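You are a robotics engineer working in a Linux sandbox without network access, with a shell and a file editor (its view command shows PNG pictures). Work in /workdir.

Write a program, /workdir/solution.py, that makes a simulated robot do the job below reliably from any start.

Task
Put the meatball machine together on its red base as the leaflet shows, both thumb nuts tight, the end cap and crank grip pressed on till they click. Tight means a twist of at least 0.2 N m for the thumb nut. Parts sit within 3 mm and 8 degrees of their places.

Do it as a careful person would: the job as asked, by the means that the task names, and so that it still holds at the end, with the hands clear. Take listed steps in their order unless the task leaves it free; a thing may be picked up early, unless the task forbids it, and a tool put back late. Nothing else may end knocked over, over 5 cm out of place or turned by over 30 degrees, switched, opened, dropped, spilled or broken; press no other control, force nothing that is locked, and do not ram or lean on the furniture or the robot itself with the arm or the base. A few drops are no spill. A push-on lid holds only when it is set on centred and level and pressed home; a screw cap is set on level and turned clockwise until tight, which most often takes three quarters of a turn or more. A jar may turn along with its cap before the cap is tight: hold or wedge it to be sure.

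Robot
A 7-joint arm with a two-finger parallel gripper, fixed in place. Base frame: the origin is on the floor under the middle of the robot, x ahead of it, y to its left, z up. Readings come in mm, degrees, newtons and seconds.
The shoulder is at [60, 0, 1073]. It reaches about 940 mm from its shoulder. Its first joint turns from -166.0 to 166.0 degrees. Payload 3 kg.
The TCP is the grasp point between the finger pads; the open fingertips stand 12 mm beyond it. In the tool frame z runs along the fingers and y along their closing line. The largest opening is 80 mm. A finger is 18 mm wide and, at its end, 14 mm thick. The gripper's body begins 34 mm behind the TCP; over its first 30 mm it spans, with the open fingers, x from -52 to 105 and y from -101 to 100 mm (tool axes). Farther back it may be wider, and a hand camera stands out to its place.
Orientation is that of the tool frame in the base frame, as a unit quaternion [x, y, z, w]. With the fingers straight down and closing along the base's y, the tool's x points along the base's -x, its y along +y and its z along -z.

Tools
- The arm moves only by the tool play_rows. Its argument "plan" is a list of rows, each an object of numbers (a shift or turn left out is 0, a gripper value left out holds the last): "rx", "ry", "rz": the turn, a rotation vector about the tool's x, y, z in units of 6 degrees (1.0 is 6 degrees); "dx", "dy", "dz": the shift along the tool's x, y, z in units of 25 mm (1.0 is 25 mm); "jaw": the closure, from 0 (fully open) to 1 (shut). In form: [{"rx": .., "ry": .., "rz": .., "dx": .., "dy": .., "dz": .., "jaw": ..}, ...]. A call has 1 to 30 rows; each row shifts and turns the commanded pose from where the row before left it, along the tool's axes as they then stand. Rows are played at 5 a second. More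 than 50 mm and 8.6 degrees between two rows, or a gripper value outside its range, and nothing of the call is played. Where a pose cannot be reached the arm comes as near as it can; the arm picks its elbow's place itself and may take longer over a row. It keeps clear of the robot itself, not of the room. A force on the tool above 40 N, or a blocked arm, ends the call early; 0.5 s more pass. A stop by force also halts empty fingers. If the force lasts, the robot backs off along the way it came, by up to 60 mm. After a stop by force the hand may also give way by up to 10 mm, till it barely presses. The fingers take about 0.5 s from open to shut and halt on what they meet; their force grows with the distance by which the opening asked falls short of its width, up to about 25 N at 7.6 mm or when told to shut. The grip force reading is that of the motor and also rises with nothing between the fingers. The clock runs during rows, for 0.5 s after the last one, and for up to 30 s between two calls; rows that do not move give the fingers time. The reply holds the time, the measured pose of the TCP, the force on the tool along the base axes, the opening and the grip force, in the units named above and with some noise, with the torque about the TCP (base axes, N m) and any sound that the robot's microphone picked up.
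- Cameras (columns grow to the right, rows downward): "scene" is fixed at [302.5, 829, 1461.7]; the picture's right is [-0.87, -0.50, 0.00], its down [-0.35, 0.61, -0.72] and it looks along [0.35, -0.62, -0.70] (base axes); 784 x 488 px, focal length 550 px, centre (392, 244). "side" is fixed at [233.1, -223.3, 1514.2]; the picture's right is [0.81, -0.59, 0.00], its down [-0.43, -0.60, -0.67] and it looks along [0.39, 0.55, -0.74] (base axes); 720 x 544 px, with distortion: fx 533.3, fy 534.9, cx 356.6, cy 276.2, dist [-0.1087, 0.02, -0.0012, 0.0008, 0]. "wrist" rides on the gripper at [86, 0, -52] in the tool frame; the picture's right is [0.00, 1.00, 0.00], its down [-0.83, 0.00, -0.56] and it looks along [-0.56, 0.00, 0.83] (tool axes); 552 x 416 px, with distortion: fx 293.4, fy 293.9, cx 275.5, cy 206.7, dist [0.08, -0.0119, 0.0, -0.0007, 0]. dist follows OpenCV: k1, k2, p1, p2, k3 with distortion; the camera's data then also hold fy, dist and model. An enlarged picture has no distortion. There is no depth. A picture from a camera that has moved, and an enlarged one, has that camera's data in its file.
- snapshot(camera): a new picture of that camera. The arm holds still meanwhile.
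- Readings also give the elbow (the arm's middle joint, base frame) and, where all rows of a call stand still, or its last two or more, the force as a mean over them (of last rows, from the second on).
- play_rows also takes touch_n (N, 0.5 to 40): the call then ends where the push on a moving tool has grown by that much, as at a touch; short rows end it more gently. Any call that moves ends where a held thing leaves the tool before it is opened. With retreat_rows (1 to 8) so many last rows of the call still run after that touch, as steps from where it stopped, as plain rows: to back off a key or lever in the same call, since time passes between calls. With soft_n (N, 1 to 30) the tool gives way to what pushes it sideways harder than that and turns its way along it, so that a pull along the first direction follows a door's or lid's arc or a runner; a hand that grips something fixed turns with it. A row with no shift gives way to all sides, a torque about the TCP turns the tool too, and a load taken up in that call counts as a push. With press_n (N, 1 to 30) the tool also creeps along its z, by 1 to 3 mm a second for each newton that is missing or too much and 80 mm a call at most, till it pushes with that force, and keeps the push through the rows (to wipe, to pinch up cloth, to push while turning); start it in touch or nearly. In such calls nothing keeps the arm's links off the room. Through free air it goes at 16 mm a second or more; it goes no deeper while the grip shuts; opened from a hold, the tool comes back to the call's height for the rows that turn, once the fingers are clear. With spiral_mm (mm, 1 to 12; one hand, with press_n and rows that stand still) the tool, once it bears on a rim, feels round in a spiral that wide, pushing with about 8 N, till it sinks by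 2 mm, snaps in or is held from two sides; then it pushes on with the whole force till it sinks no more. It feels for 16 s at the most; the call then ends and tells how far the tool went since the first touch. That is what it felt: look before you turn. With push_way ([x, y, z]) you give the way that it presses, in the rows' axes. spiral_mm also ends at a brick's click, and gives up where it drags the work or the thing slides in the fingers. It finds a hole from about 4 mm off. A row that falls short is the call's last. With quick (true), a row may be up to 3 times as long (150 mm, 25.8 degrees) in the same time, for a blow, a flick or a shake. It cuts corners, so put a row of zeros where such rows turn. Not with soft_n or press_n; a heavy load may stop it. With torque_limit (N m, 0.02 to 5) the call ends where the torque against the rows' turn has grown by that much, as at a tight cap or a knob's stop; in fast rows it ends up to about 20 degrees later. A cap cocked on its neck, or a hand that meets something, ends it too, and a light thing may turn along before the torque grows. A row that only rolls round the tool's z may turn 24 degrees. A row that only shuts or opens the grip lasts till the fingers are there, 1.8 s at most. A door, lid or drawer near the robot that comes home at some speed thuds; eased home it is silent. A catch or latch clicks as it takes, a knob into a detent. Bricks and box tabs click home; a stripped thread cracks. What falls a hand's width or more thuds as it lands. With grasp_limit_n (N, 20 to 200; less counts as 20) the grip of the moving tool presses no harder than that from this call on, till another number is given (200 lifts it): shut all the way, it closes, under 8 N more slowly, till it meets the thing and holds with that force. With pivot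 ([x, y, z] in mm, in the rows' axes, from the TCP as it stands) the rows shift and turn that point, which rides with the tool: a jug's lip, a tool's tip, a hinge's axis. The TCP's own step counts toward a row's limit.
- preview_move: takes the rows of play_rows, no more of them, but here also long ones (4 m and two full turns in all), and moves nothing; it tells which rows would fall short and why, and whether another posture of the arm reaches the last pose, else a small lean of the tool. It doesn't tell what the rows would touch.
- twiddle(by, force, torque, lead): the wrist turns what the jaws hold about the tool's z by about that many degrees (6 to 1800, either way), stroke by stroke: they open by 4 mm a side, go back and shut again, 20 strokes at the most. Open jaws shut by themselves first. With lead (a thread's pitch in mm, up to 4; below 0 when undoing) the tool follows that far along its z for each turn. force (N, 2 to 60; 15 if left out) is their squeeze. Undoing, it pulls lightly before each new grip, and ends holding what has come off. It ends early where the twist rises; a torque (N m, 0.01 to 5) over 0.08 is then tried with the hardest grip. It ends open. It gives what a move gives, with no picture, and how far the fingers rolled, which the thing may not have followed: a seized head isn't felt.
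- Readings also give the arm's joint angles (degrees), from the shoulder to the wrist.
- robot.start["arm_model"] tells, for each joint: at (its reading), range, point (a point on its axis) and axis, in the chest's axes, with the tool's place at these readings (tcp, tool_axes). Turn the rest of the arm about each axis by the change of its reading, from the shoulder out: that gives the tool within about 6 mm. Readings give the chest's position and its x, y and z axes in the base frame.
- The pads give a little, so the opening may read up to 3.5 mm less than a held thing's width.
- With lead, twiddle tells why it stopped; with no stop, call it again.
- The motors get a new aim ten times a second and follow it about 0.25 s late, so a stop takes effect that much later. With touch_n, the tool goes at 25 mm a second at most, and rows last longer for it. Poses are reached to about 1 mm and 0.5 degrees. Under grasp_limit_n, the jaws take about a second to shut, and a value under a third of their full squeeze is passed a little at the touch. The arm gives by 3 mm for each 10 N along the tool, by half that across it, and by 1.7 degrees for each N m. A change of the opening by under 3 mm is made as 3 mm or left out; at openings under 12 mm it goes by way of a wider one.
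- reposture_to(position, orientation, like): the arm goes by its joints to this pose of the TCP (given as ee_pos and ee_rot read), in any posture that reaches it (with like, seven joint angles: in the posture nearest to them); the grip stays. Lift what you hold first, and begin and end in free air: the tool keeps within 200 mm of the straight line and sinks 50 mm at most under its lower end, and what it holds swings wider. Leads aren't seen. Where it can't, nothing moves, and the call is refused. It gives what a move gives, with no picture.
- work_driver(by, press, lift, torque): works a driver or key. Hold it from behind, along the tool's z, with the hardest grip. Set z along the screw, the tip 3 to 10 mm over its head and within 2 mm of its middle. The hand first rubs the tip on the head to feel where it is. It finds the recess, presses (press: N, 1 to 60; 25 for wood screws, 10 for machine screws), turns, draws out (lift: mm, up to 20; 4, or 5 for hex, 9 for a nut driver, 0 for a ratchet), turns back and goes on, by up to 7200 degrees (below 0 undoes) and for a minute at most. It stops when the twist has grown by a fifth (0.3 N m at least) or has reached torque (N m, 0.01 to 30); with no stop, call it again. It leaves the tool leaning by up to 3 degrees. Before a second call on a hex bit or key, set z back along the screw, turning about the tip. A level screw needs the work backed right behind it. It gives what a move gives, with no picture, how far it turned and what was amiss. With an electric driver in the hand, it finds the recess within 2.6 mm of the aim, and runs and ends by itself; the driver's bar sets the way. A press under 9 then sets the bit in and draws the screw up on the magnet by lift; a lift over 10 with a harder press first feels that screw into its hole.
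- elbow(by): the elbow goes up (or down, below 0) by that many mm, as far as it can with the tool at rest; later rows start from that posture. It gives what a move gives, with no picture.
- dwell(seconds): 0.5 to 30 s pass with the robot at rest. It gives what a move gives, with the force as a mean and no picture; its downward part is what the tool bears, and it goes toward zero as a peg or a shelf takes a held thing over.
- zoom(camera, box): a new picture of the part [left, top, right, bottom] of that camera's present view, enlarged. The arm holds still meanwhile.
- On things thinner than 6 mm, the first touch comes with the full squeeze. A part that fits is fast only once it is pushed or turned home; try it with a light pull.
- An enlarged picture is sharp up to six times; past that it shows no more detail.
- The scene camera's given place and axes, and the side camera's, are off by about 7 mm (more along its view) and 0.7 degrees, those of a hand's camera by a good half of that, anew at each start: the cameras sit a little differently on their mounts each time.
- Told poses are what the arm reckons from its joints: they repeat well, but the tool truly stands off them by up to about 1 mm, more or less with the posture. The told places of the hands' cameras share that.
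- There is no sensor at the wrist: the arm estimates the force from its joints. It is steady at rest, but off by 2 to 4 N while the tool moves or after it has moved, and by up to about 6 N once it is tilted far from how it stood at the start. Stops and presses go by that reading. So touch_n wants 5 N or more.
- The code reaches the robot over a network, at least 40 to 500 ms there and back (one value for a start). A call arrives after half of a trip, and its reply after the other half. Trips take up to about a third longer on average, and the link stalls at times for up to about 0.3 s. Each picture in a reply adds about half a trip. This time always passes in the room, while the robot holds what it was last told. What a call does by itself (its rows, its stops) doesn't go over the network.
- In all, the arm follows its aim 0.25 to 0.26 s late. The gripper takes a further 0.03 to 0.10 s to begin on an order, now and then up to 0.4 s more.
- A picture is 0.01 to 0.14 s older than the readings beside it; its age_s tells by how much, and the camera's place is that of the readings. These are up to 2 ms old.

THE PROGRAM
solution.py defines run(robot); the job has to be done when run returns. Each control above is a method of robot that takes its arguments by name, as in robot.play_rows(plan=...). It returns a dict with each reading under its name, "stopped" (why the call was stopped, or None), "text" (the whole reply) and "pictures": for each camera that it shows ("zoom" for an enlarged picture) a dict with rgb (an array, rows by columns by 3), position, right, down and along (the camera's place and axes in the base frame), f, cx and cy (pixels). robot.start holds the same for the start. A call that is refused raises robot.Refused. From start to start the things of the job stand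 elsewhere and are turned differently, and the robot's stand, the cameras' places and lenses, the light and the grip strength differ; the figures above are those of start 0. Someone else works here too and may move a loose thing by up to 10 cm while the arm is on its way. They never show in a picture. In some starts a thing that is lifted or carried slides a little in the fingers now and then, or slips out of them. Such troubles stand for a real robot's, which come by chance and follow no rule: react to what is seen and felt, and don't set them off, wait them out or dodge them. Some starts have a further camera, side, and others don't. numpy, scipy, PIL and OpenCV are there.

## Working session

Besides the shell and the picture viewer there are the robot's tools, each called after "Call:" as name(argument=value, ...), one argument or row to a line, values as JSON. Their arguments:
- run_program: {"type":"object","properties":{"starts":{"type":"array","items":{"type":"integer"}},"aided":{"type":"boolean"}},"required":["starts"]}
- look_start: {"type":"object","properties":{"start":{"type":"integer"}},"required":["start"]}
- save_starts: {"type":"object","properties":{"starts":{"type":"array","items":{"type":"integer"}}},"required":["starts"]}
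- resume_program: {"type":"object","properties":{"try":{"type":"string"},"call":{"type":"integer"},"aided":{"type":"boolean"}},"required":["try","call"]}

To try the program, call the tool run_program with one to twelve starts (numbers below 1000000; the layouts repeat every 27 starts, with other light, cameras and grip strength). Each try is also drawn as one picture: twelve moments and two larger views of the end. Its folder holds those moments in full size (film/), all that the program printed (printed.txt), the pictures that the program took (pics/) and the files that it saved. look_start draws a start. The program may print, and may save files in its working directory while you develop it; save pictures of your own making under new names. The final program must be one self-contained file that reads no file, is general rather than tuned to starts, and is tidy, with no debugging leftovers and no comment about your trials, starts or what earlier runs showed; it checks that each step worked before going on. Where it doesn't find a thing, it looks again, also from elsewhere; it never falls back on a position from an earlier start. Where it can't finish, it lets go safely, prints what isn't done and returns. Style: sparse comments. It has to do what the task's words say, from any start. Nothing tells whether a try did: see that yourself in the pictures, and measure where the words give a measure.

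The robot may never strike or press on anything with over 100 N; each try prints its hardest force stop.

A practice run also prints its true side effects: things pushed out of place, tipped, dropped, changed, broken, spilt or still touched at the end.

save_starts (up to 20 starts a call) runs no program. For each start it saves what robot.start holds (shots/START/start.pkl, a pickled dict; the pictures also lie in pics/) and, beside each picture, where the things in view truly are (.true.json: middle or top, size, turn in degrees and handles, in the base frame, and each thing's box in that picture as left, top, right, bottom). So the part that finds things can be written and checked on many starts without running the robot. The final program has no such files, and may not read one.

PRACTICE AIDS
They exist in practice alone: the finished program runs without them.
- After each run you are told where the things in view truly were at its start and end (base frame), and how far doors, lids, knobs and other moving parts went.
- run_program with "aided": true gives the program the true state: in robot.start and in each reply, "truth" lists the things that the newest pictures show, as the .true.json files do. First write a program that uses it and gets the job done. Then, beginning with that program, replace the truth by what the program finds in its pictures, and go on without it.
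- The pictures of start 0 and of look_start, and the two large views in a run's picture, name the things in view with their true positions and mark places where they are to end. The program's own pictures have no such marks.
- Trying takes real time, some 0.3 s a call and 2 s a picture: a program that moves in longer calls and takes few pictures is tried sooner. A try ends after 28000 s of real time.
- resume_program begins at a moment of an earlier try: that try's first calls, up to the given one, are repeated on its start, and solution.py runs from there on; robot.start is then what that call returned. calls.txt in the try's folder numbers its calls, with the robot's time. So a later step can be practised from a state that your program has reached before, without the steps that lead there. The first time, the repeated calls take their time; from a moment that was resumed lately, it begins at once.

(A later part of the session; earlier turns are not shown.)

```bash
cd /workdir; ls -la . dev runs; cat dev/mk.sh; wc -l dev/p*.py
```

```text
.:
total 88
drwxr-xr-x  8 agent agent  4096 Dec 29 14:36 .
drwxr-xr-x 22 root  root   4096 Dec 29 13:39 ..
drwxr-xr-x  2 agent agent  4096 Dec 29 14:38 __pycache__
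drwxr-xr-x  2 agent agent  4096 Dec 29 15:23 dev
drwxr-xr-x  2 agent agent  4096 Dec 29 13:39 pics
drwxr-xr-x 22 agent agent  4096 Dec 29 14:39 runs
drwxr-xr-x 16 agent agent  4096 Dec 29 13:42 shots
-rw-r--r--  1 agent agent 42560 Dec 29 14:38 solution.py
drwxr-xr-x  3 agent agent  4096 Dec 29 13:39 start0
-rw-r--r--  1 agent agent   673 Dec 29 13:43 t1.py
-rw-r--r--  1 agent agent   345 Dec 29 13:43 t2.py

dev:
total 156
drwxr-xr-x 2 agent agent  4096 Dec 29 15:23 .
drwxr-xr-x 8 agent agent  4096 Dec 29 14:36 ..
-rw-r--r-- 1 agent agent  1349 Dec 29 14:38 d_survey.py
-rw-r--r-- 1 agent agent  3732 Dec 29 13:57 geo.py
-rw-r--r-- 1 agent agent  3308 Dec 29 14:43 lib.py
-rwxr-xr-x 1 agent agent   128 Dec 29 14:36 mk.sh
-rw-r--r-- 1 agent agent   635 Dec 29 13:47 mont.py
-rw-r--r-- 1 agent agent  1058 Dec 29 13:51 ortho.py
-rw-r--r-- 1 agent agent  1890 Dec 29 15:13 p0_head.py
-rw-r--r-- 1 agent agent  9363 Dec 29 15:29 p1_solids.py
-rw-r--r-- 1 agent agent  6635 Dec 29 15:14 p2_parts.py
-rw-r--r-- 1 agent agent  5658 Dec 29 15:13 p3_view.py
-rw-r--r-- 1 agent agent  1579 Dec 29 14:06 p4a_base.py
-rw-r--r-- 1 agent agent  5578 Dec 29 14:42 p4b_fit.py
-rw-r--r-- 1 agent agent 10710 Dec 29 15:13 p4c_search.py
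-rw-r--r-- 1 agent agent  4354 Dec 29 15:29 p5_kin.py
-rw-r--r-- 1 agent agent  5098 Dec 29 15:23 p6_world.py
-rw-r--r-- 1 agent agent  7368 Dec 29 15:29 p6b_plan.py
-rw-r--r-- 1 agent agent  9223 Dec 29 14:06 p7_arm.py
-rw-r--r-- 1 agent agent   815 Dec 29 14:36 p8_job.py
-rw-r--r-- 1 agent agent  3789 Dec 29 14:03 shapes0.py
-rw-r--r-- 1 agent agent   586 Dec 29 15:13 t.py
-rw-r--r-- 1 agent agent   726 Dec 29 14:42 t_cal.py
-rw-r--r-- 1 agent agent   940 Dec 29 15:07 t_det.py
-rw-r--r-- 1 agent agent   975 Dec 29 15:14 t_plan.py
-rw-r--r-- 1 agent agent  1595 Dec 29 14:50 t_true.py
-rw-r--r-- 1 agent agent  3357 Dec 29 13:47 xlib.py

runs:
total 88
drwxr-xr-x 22 agent agent 4096 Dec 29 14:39 .
drwxr-xr-x  8 agent agent 4096 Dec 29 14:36 ..
drwxr-xr-x  4 agent agent 4096 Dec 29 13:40 001_start0
drwxr-xr-x  4 agent agent 4096 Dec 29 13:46 003_start9
drwxr-xr-x  4 agent agent 4096 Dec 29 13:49 004_start0
drwxr-xr-x  4 agent agent 4096 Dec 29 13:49 004_start9
drwxr-xr-x  4 agent agent 4096 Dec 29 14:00 005_start0
drwxr-xr-x  4 agent agent 4096 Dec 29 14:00 005_start5
drwxr-xr-x  4 agent agent 4096 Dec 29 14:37 006_start0
drwxr-xr-x  4 agent agent 4096 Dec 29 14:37 006_start9
drwxr-xr-x  4 agent agent 4096 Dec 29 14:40 007_start1
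drwxr-xr-x  4 agent agent 4096 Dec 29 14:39 007_start10
drwxr-xr-x  4 agent agent 4096 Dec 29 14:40 007_start11
drwxr-xr-x  4 agent agent 4096 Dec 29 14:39 007_start12
drwxr-xr-x  4 agent agent 4096 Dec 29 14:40 007_start13
drwxr-xr-x  4 agent agent 4096 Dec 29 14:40 007_start2
drwxr-xr-x  4 agent agent 4096 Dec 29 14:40 007_start3
drwxr-xr-x  4 agent agent 4096 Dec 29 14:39 007_start4
drwxr-xr-x  4 agent agent 4096 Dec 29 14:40 007_start5
drwxr-xr-x  4 agent agent 4096 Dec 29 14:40 007_start6
drwxr-xr-x  4 agent agent 4096 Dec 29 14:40 007_start7
drwxr-xr-x  4 agent agent 4096 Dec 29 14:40 007_start8
#!/bin/bash
cd /workdir/dev; cat p[0-9]*.py "$@" > ../solution.py; python3 -m py_compile ../solution.py && wc -l ../solution.py
   84 dev/p0_head.py
  195 dev/p1_solids.py
  117 dev/p2_parts.py
  107 dev/p3_view.py
   33 dev/p4a_base.py
   99 dev/p4b_fit.py
  202 dev/p4c_search.py
   90 dev/p5_kin.py
  106 dev/p6_world.py
  134 dev/p6b_plan.py
  195 dev/p7_arm.py
   20 dev/p8_job.py
 1382 total
```

```bash
cd /workdir/dev; cat p0_head.py p1_solids.py p2_parts.py
```

```text
"""Puts the meatball machine together. Lengths are in mm, angles in degrees, poses are 4x4 matrices."""
import collections
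import functools
import itertools
import math

import cv2
import numpy as np
from scipy.spatial.transform import Rotation

EX, EY, EZ = np.eye(3)


def unit(v):
    v = np.asarray(v, float)
    return v / np.maximum(np.linalg.norm(v, axis=-1, keepdims=True), 1e-12)


def frame(rot=None, at=(0, 0, 0)):
    pose = np.eye(4)
    if rot is not None:
        pose[:3, :3] = rot
    pose[:3, 3] = at
    return pose


def shift(x, y=None, z=None):
    return frame(at=x if y is None else (x, y, z))


def spin(vector):
    return frame(cv2.Rodrigues(np.asarray(vector, float))[0])


def turn(axis, degrees):
    return spin(unit(axis) * math.radians(degrees))


def inv(pose):
    return frame(pose[:3, :3].T, -pose[:3, :3].T @ pose[:3, 3])


def apply(pose, points):
    return np.asarray(points, float) @ pose[:3, :3].T + pose[:3, 3]


def rotvec(pose):
    return Rotation.from_matrix(pose[:3, :3]).as_rotvec()


def angle(a, b):
    return math.degrees(math.acos(np.clip(unit(a) @ unit(b), -1, 1)))


def swing(a, b):
    """The shortest turn that takes direction a to direction b."""
    axis = np.cross(a, b)
    if np.linalg.norm(axis) < 1e-9:
        axis = np.cross(a, EX if abs(a[0]) < 0.9 else EY)
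    return turn(axis, angle(a, b))


def about(point, pose):
    return shift(point) @ pose @ shift(-np.asarray(point, float))


def blend(a, b, share):
    pose = a @ spin(rotvec(inv(a) @ b) * share)
    pose[:3, 3] = a[:3, 3] + (b[:3, 3] - a[:3, 3]) * share
    return pose


def gap(a, b):
    return np.linalg.norm(a[:3, 3] - b[:3, 3]), math.degrees(np.linalg.norm(rotvec(inv(a) @ b)))


def heading(pose):
    return math.degrees(math.atan2(pose[1, 0], pose[0, 0]))


def wrap(degrees, period=360):
    return (degrees + period / 2) % period - period / 2


# ---------------------------------------------------------------- solids

def within(points, lo, hi):
    for axis in (2, 0, 1):
        column = points[:, axis]
        points = points[(column > lo[axis]) & (column < hi[axis])]
    return points


def segment_points(a, b, step):
    a, b = np.asarray(a, float), np.asarray(b, float)
    n = max(1, round(np.linalg.norm(b - a) / step))
    return a + ((np.arange(n) + 0.5) / n)[:, None] * (b - a), np.tile(unit(b - a), (n, 1))


class Lathe:
    """A solid of revolution about z. Its (r, z) outline runs outward along the bottom, then up."""
    CELL, RIM = 0.1, 4

    def __init__(self, outline, at=(0, 0), smooth=()):
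        self.outline, self.at, self.smooth = np.array(outline, float), np.array([*at, 0.0]), smooth
        self.radius, self.top = self.outline.max(0)
        self.bottom = self.outline[:, 1].min()
        self.lo = self.at + (-self.radius, -self.radius, self.bottom)
        self.hi = self.at + (self.radius, self.radius, self.top)
        self.corner = np.array([-self.radius - self.RIM, self.bottom - self.RIM])
        size = np.array([2 * self.radius, self.top - self.bottom]) + 2 * self.RIM
        mask = np.zeros((size[::-1] / self.CELL).astype(int) + 1, np.uint8)
        for side in (1, -1):
            cv2.fillPoly(mask, [np.round((self.outline * (side, 1) - self.corner) / self.CELL).astype(np.int32)], 1)
        self.table = self.CELL * (cv2.distanceTransform(1 - mask, cv2.DIST_L2, 5)
                                  - np.maximum(cv2.distanceTransform(mask, cv2.DIST_L2, 5) - 1, 0))

    def distance(self, p):
        r, z = np.hypot(p[..., 0] - self.at[0], p[..., 1] - self.at[1]), p[..., 2]
        rc = np.minimum(r, self.radius + self.RIM - self.CELL)
        zc = np.clip(z, self.bottom - self.RIM, self.top + self.RIM - self.CELL)
        near = self.table[((zc - self.corner[1]) / self.CELL + 0.5).astype(int),
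                          ((rc - self.corner[0]) / self.CELL + 0.5).astype(int)]
        return near + np.hypot(r - rc, z - zc)

    def creases(self, step):
        for i, (r, z) in enumerate(self.outline):
            if r > 0 and i not in self.smooth:
                a = np.linspace(0, 2 * np.pi, max(8, round(2 * np.pi * r / step)), endpoint=False)
                yield (self.at + np.c_[r * np.cos(a), r * np.sin(a), np.full(len(a), z)],
                       np.c_[-np.sin(a), np.cos(a), 0 * a])

    def limbs(self, eye, step):
        x, y, height = eye - self.at
        for (r0, z0), (r1, z1) in zip(self.outline, np.roll(self.outline, -1, 0)):
            if z1 - z0 < max(0.5, step / 2):
                continue
            cosine = (r0 + (r0 - r1) / (z1 - z0) * (z0 - height)) / max(math.hypot(x, y), 1e-6)
            if abs(cosine) < 0.98:
                for side in (1, -1):
                    a = math.atan2(y, x) + side * math.acos(cosine)
                    c, s = math.cos(a), math.sin(a)
                    yield segment_points(self.at + (r0 * c, r0 * s, z0), self.at + (r1 * c, r1 * s, z1), step)


class Block:
    def __init__(self, lo, hi):
        self.lo, self.hi = np.array(lo, float), np.array(hi, float)

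    def distance(self, p):
        d = np.abs(p - (self.lo + self.hi) / 2) - (self.hi - self.lo) / 2
        x, y, z = d[..., 0], d[..., 1], d[..., 2]
        outside = np.sqrt(np.maximum(x, 0) ** 2 + np.maximum(y, 0) ** 2 + np.maximum(z, 0) ** 2)
        return outside + np.minimum(np.maximum(np.maximum(x, y), z), 0)

    def creases(self, step):
        for axis in range(3):
            for picks in ((0, 0), (0, 1), (1, 0), (1, 1)):
                a = np.where(np.insert(picks, axis, 0), self.hi, self.lo)
                yield segment_points(a, np.where(np.insert(picks, axis, 1), self.hi, self.lo), step)

    def limbs(self, eye, step):
        return ()


class Flight:
    """The right-handed blade of an auger."""

    def __init__(self, radius, start, pitch, turns, thickness, phase):
        self.radius, self.start, self.pitch, self.turns = radius, start, pitch, turns
        self.half, self.phase = thickness / 2, math.radians(phase)
        self.lo = np.array([-radius, -radius, start - self.half])
        self.hi = np.array([radius, radius, start + pitch * turns + self.half])

    def distance(self, p):
        share = (np.arctan2(p[..., 1], p[..., 0]) - self.phase) / (2 * np.pi) % 1
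        lap = np.clip(np.round((p[..., 2] - self.start) / self.pitch - share), 0, np.floor(self.turns - share))
        off = np.abs(p[..., 2] - self.start - (lap + share) * self.pitch) - self.half
        out = np.hypot(p[..., 0], p[..., 1]) - self.radius
        return np.hypot(np.maximum(off, 0), np.maximum(out, 0)) + np.minimum(np.maximum(off, out), 0)

    def creases(self, step):
        t = np.linspace(1e-3, self.turns - 1e-3, round(2 * np.pi * self.radius * self.turns / step))
        a = 2 * np.pi * t + self.phase
        along = unit(np.c_[-np.sin(a), np.cos(a), np.full(len(t), self.pitch / (2 * np.pi * self.radius))])
        for side in (self.half, -self.half):
            rim = np.c_[self.radius * np.cos(a), self.radius * np.sin(a), self.start + t * self.pitch + side]
            yield rim, along
            for end in rim[[0, -1]]:
                yield segment_points(end * (0, 0, 1), end, step)

    def limbs(self, eye, step):
        return ()


class Shape:
    def __init__(self, solids, holes=()):
        self.solids, self.holes = solids, holes
        self.lo = np.min([s.lo for s in solids], 0)
        self.hi = np.max([s.hi for s in solids], 0)
        self.middle = (self.lo + self.hi) / 2
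        self.reach = np.linalg.norm(self.hi - self.lo) / 2
        self.cache = {}

    def distance(self, p):
        d = self.solids[0].distance(p)
        for solid in self.solids[1:]:
            d = np.minimum(d, solid.distance(p))
        for hole in self.holes:
            d = np.maximum(d, -hole.distance(p))
        return d

    def nearest(self, points, cap):
        """The least distance of some points from the solids, up to a cap."""
        points = within(points, self.lo - cap, self.hi + cap)
        if self.holes or not len(points):
            return self.distance(points).min(initial=cap)
        for solid in self.solids:
            near = within(points, solid.lo - cap, solid.hi + cap)
            if len(near):
                cap = min(cap, solid.distance(near).min())
        return cap

    def normals(self, points):
        return unit(np.stack([self.distance(points + e) - self.distance(points - e) for e in 0.3 * np.eye(3)], -1))

    def skin(self, step=3.0):
        """Points all over the surface."""
        if ('skin', step) not in self.cache:
            grids = [np.stack(np.meshgrid(*(np.linspace(a - 0.4, b + 0.4, int((b - a) / step) + 2)
                                            for a, b in zip(s.lo, s.hi))), -1).reshape(-1, 3) for s in self.solids]
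            points = np.concatenate([g[np.abs(s.distance(g)) < 0.6 * step] for g, s in zip(grids, self.solids)])
            points -= self.normals(points) * self.distance(points)[:, None]
            self.cache['skin', step] = points[np.abs(self.distance(points)) < 0.3]
        return self.cache['skin', step]

    def on_skin(self, pieces):
        pieces = list(pieces) or [(np.zeros((0, 3)), np.zeros((0, 3)))]
        points, tangents = (np.concatenate(c) for c in zip(*pieces))
        keep = np.abs(self.distance(points)) < 0.25
        return points[keep], tangents[keep]

    def edges(self, eye, step):
        """Points on the creases and on the limbs seen from the eye, with their tangents."""
        if step not in self.cache:
            self.cache[step] = self.on_skin(c for s in (*self.solids, *self.holes) for c in s.creases(step))
        limbs = self.on_skin(c for s in self.solids for c in s.limbs(eye, step))
        return (np.concatenate(c) for c in zip(self.cache[step], limbs))

    def sketch(self, way, count=64):
        """A fixed number of the edge points, and their tangents, that show from about this direction."""
        key = tuple(np.round(way * 5).astype(int))
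        if key not in self.cache:
            eye = self.middle + 500 * unit(key)
            points, tangents = self.edges(eye, 1.0)
            keep = np.flatnonzero(np.abs(tangents @ unit(key)) < 0.95)[::max(1, len(points) // 500)]
            keep = keep[~self.hides(points[keep], eye)]
            self.cache[key] = np.array([points, tangents])[:, keep[np.linspace(0, len(keep) - 1, count).astype(int)]]
        return self.cache[key]

    def hides(self, points, eye):
        """Which points have this shape between them and the eye."""
        rays = unit(eye - points)
        with np.errstate(divide='ignore', invalid='ignore'):
            ends = (np.array([self.lo, self.hi])[:, None] - points) / rays
        t = np.maximum(np.nanmax(ends.min(0), 1), 0.3)
        last = np.minimum(np.nanmin(ends.max(0), 1), np.linalg.norm(eye - points, axis=1))
        hidden = np.zeros(len(points), bool)
        live = np.flatnonzero(t < last)
        for i in range(60):
            if not len(live):
                break
            d = self.distance(points[live] + rays[live] * t[live, None])
            hidden[live] = d < -0.12
            t[live] += np.maximum(d, 0.5 + 0.08 * i)
            live = live[(d >= -0.12) & (t[live] < last[live])]
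        return hidden


# ---------------------------------------------------------------- the kit
# The base's frame: origin under its middle, x toward the right post, y away from the label.

POST = 66
BOARD_HEIGHT = 750
DOWN = frame(np.diag([-1.0, 1, -1]))


def rod(radius, bottom, top, at=(0, 0)):
    return Lathe([(0, bottom), (radius, bottom), (radius, top), (0, top)], at)


def tube(inner, outer, bottom, top, at=(0, 0)):
    return Lathe([(inner, bottom), (outer, bottom), (outer, top), (inner, top)], at)


def plate(half_width, middle, end):
    def hole(radius, x):
        r = radius + 1
        return Lathe([(0, -1), (r, -1), (r, 0), (radius, 1), (radius, 7), (r, 8), (r, 9), (0, 9)], (x, 0))
    return Shape([Block((-80, -half_width, 0), (80, half_width, 8))], [hole(middle, 0), hole(end, POST), hole(end, -POST)])


BASE = Shape([Block((-90, -55, 0), (90, 55, 13.5)),
              Lathe([(27, 13), (31.5, 13), (31.5, 16.5), (28.5, 16.5), (27, 15)]),
              *(Lathe([(0, 13), (9, 13), (9, 71.6), (6, 71.6), (6, 167), (5, 168), (3, 168), (3, 187.5), (2, 189), (0, 189)],
                      (x, 0)) for x in (POST, -POST))])
BOARD = Shape([Block((-360, -195, -10), (360, 125, 0))])
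HOLDERS = Shape([tube(20.5, 24.5, 0, 18, (-230, -145)), tube(20.5, 24.5, 0, 30, (-230, -35)), rod(15, 0, 8, (-310, -145)),
                 rod(5, 0, 10, (160, -65)), Block((166, 15, 0), (174, 55, 8)), Block((216, 15, 0), (224, 55, 8)),
                 *(Block((x - 4, y - w, 0), (x + 4, y + w, 12)) for x in (-45, 45) for y, w in ((-107, 27), (-173, 14)))])

SHAPES = {
    'catch cup': Shape([Lathe([(0, 0), (24.8, 0), (28, 34), (26.9, 34), (23.9, 2), (0, 2)])]),
    'carrier plate': plate(27, 20.6, 6.45),
    'nozzle': Shape([Lathe([(9.4, 0), (12.6, 0), (20, 10.5), (20, 16), (28, 16), (28, 32), (25.9, 32), (24.5, 30.5),
                            (24.5, 20.4), (16.9, 20.4), (16.9, 16)])]),
    'die plate': Shape([tube(18.5, 23.9, 0, 4), Lathe([(3.6, 0), (8, 0), (8, 18), (5, 18), (3.6, 16.6)]),
                        *(Block(lo, hi) for a, b in ((7, 20), (-20, -7))
                          for lo, hi in (((a, -3, 0), (b, 3, 3.9)), ((-3, a, 0), (3, b, 3.9))))]),
    'barrel': Shape([Lathe([(21.4, 0), (23, 0), (23.9, 1.7), (23.9, 50.3), (23, 52), (21.4, 52), (20.6, 51), (20.6, 1)])]),
    'feed spindle': Shape([Lathe([(0, 0), (1.4, 0), (3, 4), (3, 9.2), (6, 9.2), (6, 99), (2.9, 99), (2.9, 119), (2.1, 120),
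                                  (0, 120)]), Block((-3.9, -3.9, 99), (3.9, 3.9, 109)), Flight(19.6, 12.7, 17, 2.25, 3.2, 0)]),
    'hopper': Shape([Lathe([(25.4, 0), (27.5, 0), (27.5, 11), (47, 24), (47, 31), (43.9, 31), (43.9, 24.7), (20.6, 10.4),
                            (20.6, 8.5), (24.6, 8.5), (24.6, 1)])]),
    'bridge bar': plate(14, 9, 3.45),
    'bearing bush': Shape([Lathe([(6.4, 0), (8.7, 0), (8.7, 7), (12, 7), (12, 24), (7, 24), (6.4, 23.2)])]),
    'thumb nut': Shape([Lathe([(3.2, 0), (8, 0), (8, 4), (12.3, 4), (12.3, 14), (3.2, 14)])]),
    'crank': Shape([Block((-11, -11, 0), (11, 11, 11.5)), Block((10, -7.5, 1), (73.5, 7.5, 10.3)),
                    Lathe([(0, 10), (3.9, 10), (3.9, 33.3), (3, 34.4), (0, 34.4)], (65, 0))],
                   [Block((-4.6, -4.6, -0.2), (4.6, 4.6, 11.7))]),
    'end cap': Shape([Lathe([(4.3, 0), (9, 0), (9, 13), (6, 16), (0, 16), (0, 11), (3, 11), (3, 1.3)])]),
    'crank grip': Shape([Lathe([(5.4, 0), (10, 0), (10, 26), (11.4, 32), (10.5, 39), (6.1, 42), (0, 42), (0, 25), (4, 25),
                                (4, 1.4)], smooth=(2, 3))]),
}
ROUND = ('catch cup', 'nozzle', 'barrel', 'hopper', 'bearing bush', 'thumb nut', 'end cap', 'crank grip')
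FLAT = ('crank', 'carrier plate', 'bridge bar')
REVERSIBLE = ('barrel', 'carrier plate', 'bridge bar')
# Where the board has a holder for a part.
HOMES = {'carrier plate': (0, -107, 11.5), 'bridge bar': (0, -173, 11.5), 'feed spindle': (-230, -35, 0)}
COLOURS = {'die plate': 'brass', 'bearing bush': 'brass', 'end cap': 'red', 'bridge bar': 'red',
           'thumb nut': 'black', 'crank grip': 'black'}
# Tilts, and rolls about the part's own axis, in which it is looked for: the usual ones, then the others.
RESTS = {
    'hopper': (((0, 8), (0,)), ((16, 24, 32, 150, 160, 170, 180), (0,))),
    'die plate': (((0, 14), (0, 30, 60)), ((28, 42, 90, 140, 155, 170), (0, 30, 60))),
    'nozzle': (((0, 12), (0,)), ((24, 36, 48, 60, 75, 90, 110, 165, 180), (0,))),
    'barrel': (((0, 12), (0,)), ((24, 78, 90, 102), (0,))),
    'catch cup': (((0, 12), (0,)), ((24, 36, 72, 84, 96, 165, 180), (0,))),
    'bearing bush': (((0,), (0,)), ((25, 70, 90, 110, 155, 180), (0,))),
    'thumb nut': (((0,), (0,)), ((25, 60, 90, 155, 180), (0,))),
    'end cap': (((0, 90), (0,)), ((25, 60, 120, 155, 180), (0,))),
    'crank grip': (((0, 86), (0,)), ((20, 68, 104, 180), (0,))),
    'crank': (((0,), (0,)), ((-20, -10, 0, 10, 20), (0, 90, 180, 270))),
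    'feed spindle': (((0, 100), (0, 90, 180, 270)), ((15, 80, 90, 110), (0, 90, 180, 270))),
    'carrier plate': (((0,), (0,)), ((0, 10), (-20, 0, 20, 90))),
    'bridge bar': (((0,), (0,)), ((0, 10), (-20, 0, 20, 90))),
}


# Where the pads bear on a part: the middle in y, the width, and the strip's range in x and in z.
STRIPS = {
    'catch cup': [(0, 55.5, (0, 0), (18, 34))],
    'carrier plate': [(22.75, 8.5, (0, 0), (0, 8)), (0, 54, (-60, 60), (0, 8))],
    'nozzle': [(0, 56, (0, 0), (16, 32))],
    'die plate': [(0, 16, (0, 0), (5, 18)), (0, 47.8, (0, 0), (0, 4))],
    'barrel': [(0, 47.8, (0, 0), (10, 51))],
    'feed spindle': [(0, 12, (0, 0), (56, 99))],
    'hopper': [(45, 4, (0, 0), (24.5, 31))],
    'bridge bar': [(0, 28, (-60, 60), (0, 8))],
    'bearing bush': [(0, 24, (0, 0), (7, 24))],
    'thumb nut': [(0, 24.6, (0, 0), (4, 14))],
    'crank': [(0, 15, (20, 50), (1, 9.5)), (0, 22, (-8, 8), (0, 10))],
    'end cap': [(0, 18, (0, 0), (0, 13))],
    'crank grip': [(0, 20, (0, 0), (2, 26)), (0, 22.4, (0, 0), (29, 39))],
}
BALANCE = {'feed spindle': (0, 0, 48), 'crank': (28, 0, 6)}

# The leaflet's steps: the part, its place on the base, and the height at which it begins to fit there.
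STEPS = {
    'catch cup': ((0, 0, 13.5), 16.5),
    'carrier plate': ((0, 0, 71.6), 189),
    'nozzle': ((0, 0, 63.6), 73),
    'die plate': ((0, 0, 84), 95.6),
    'barrel': ((0, 0, 88), 95.6),
    'feed spindle': ((0, 0, 92), 129),
    'hopper': ((0, 0, 131.5), 140),
    'bridge bar': ((0, 0, 168), 189),
    'bearing bush': ((0, 0, 169), 212),
    'thumb nut 1': ((POST, 0, 176), 189),
    'thumb nut 2': ((-POST, 0, 176), 189),
    'crank': ((0, 0, 193), 212),
    'end cap': ((0, 0, 203), 212),
    'crank grip': ((65, 0, 203), 227),
}
```

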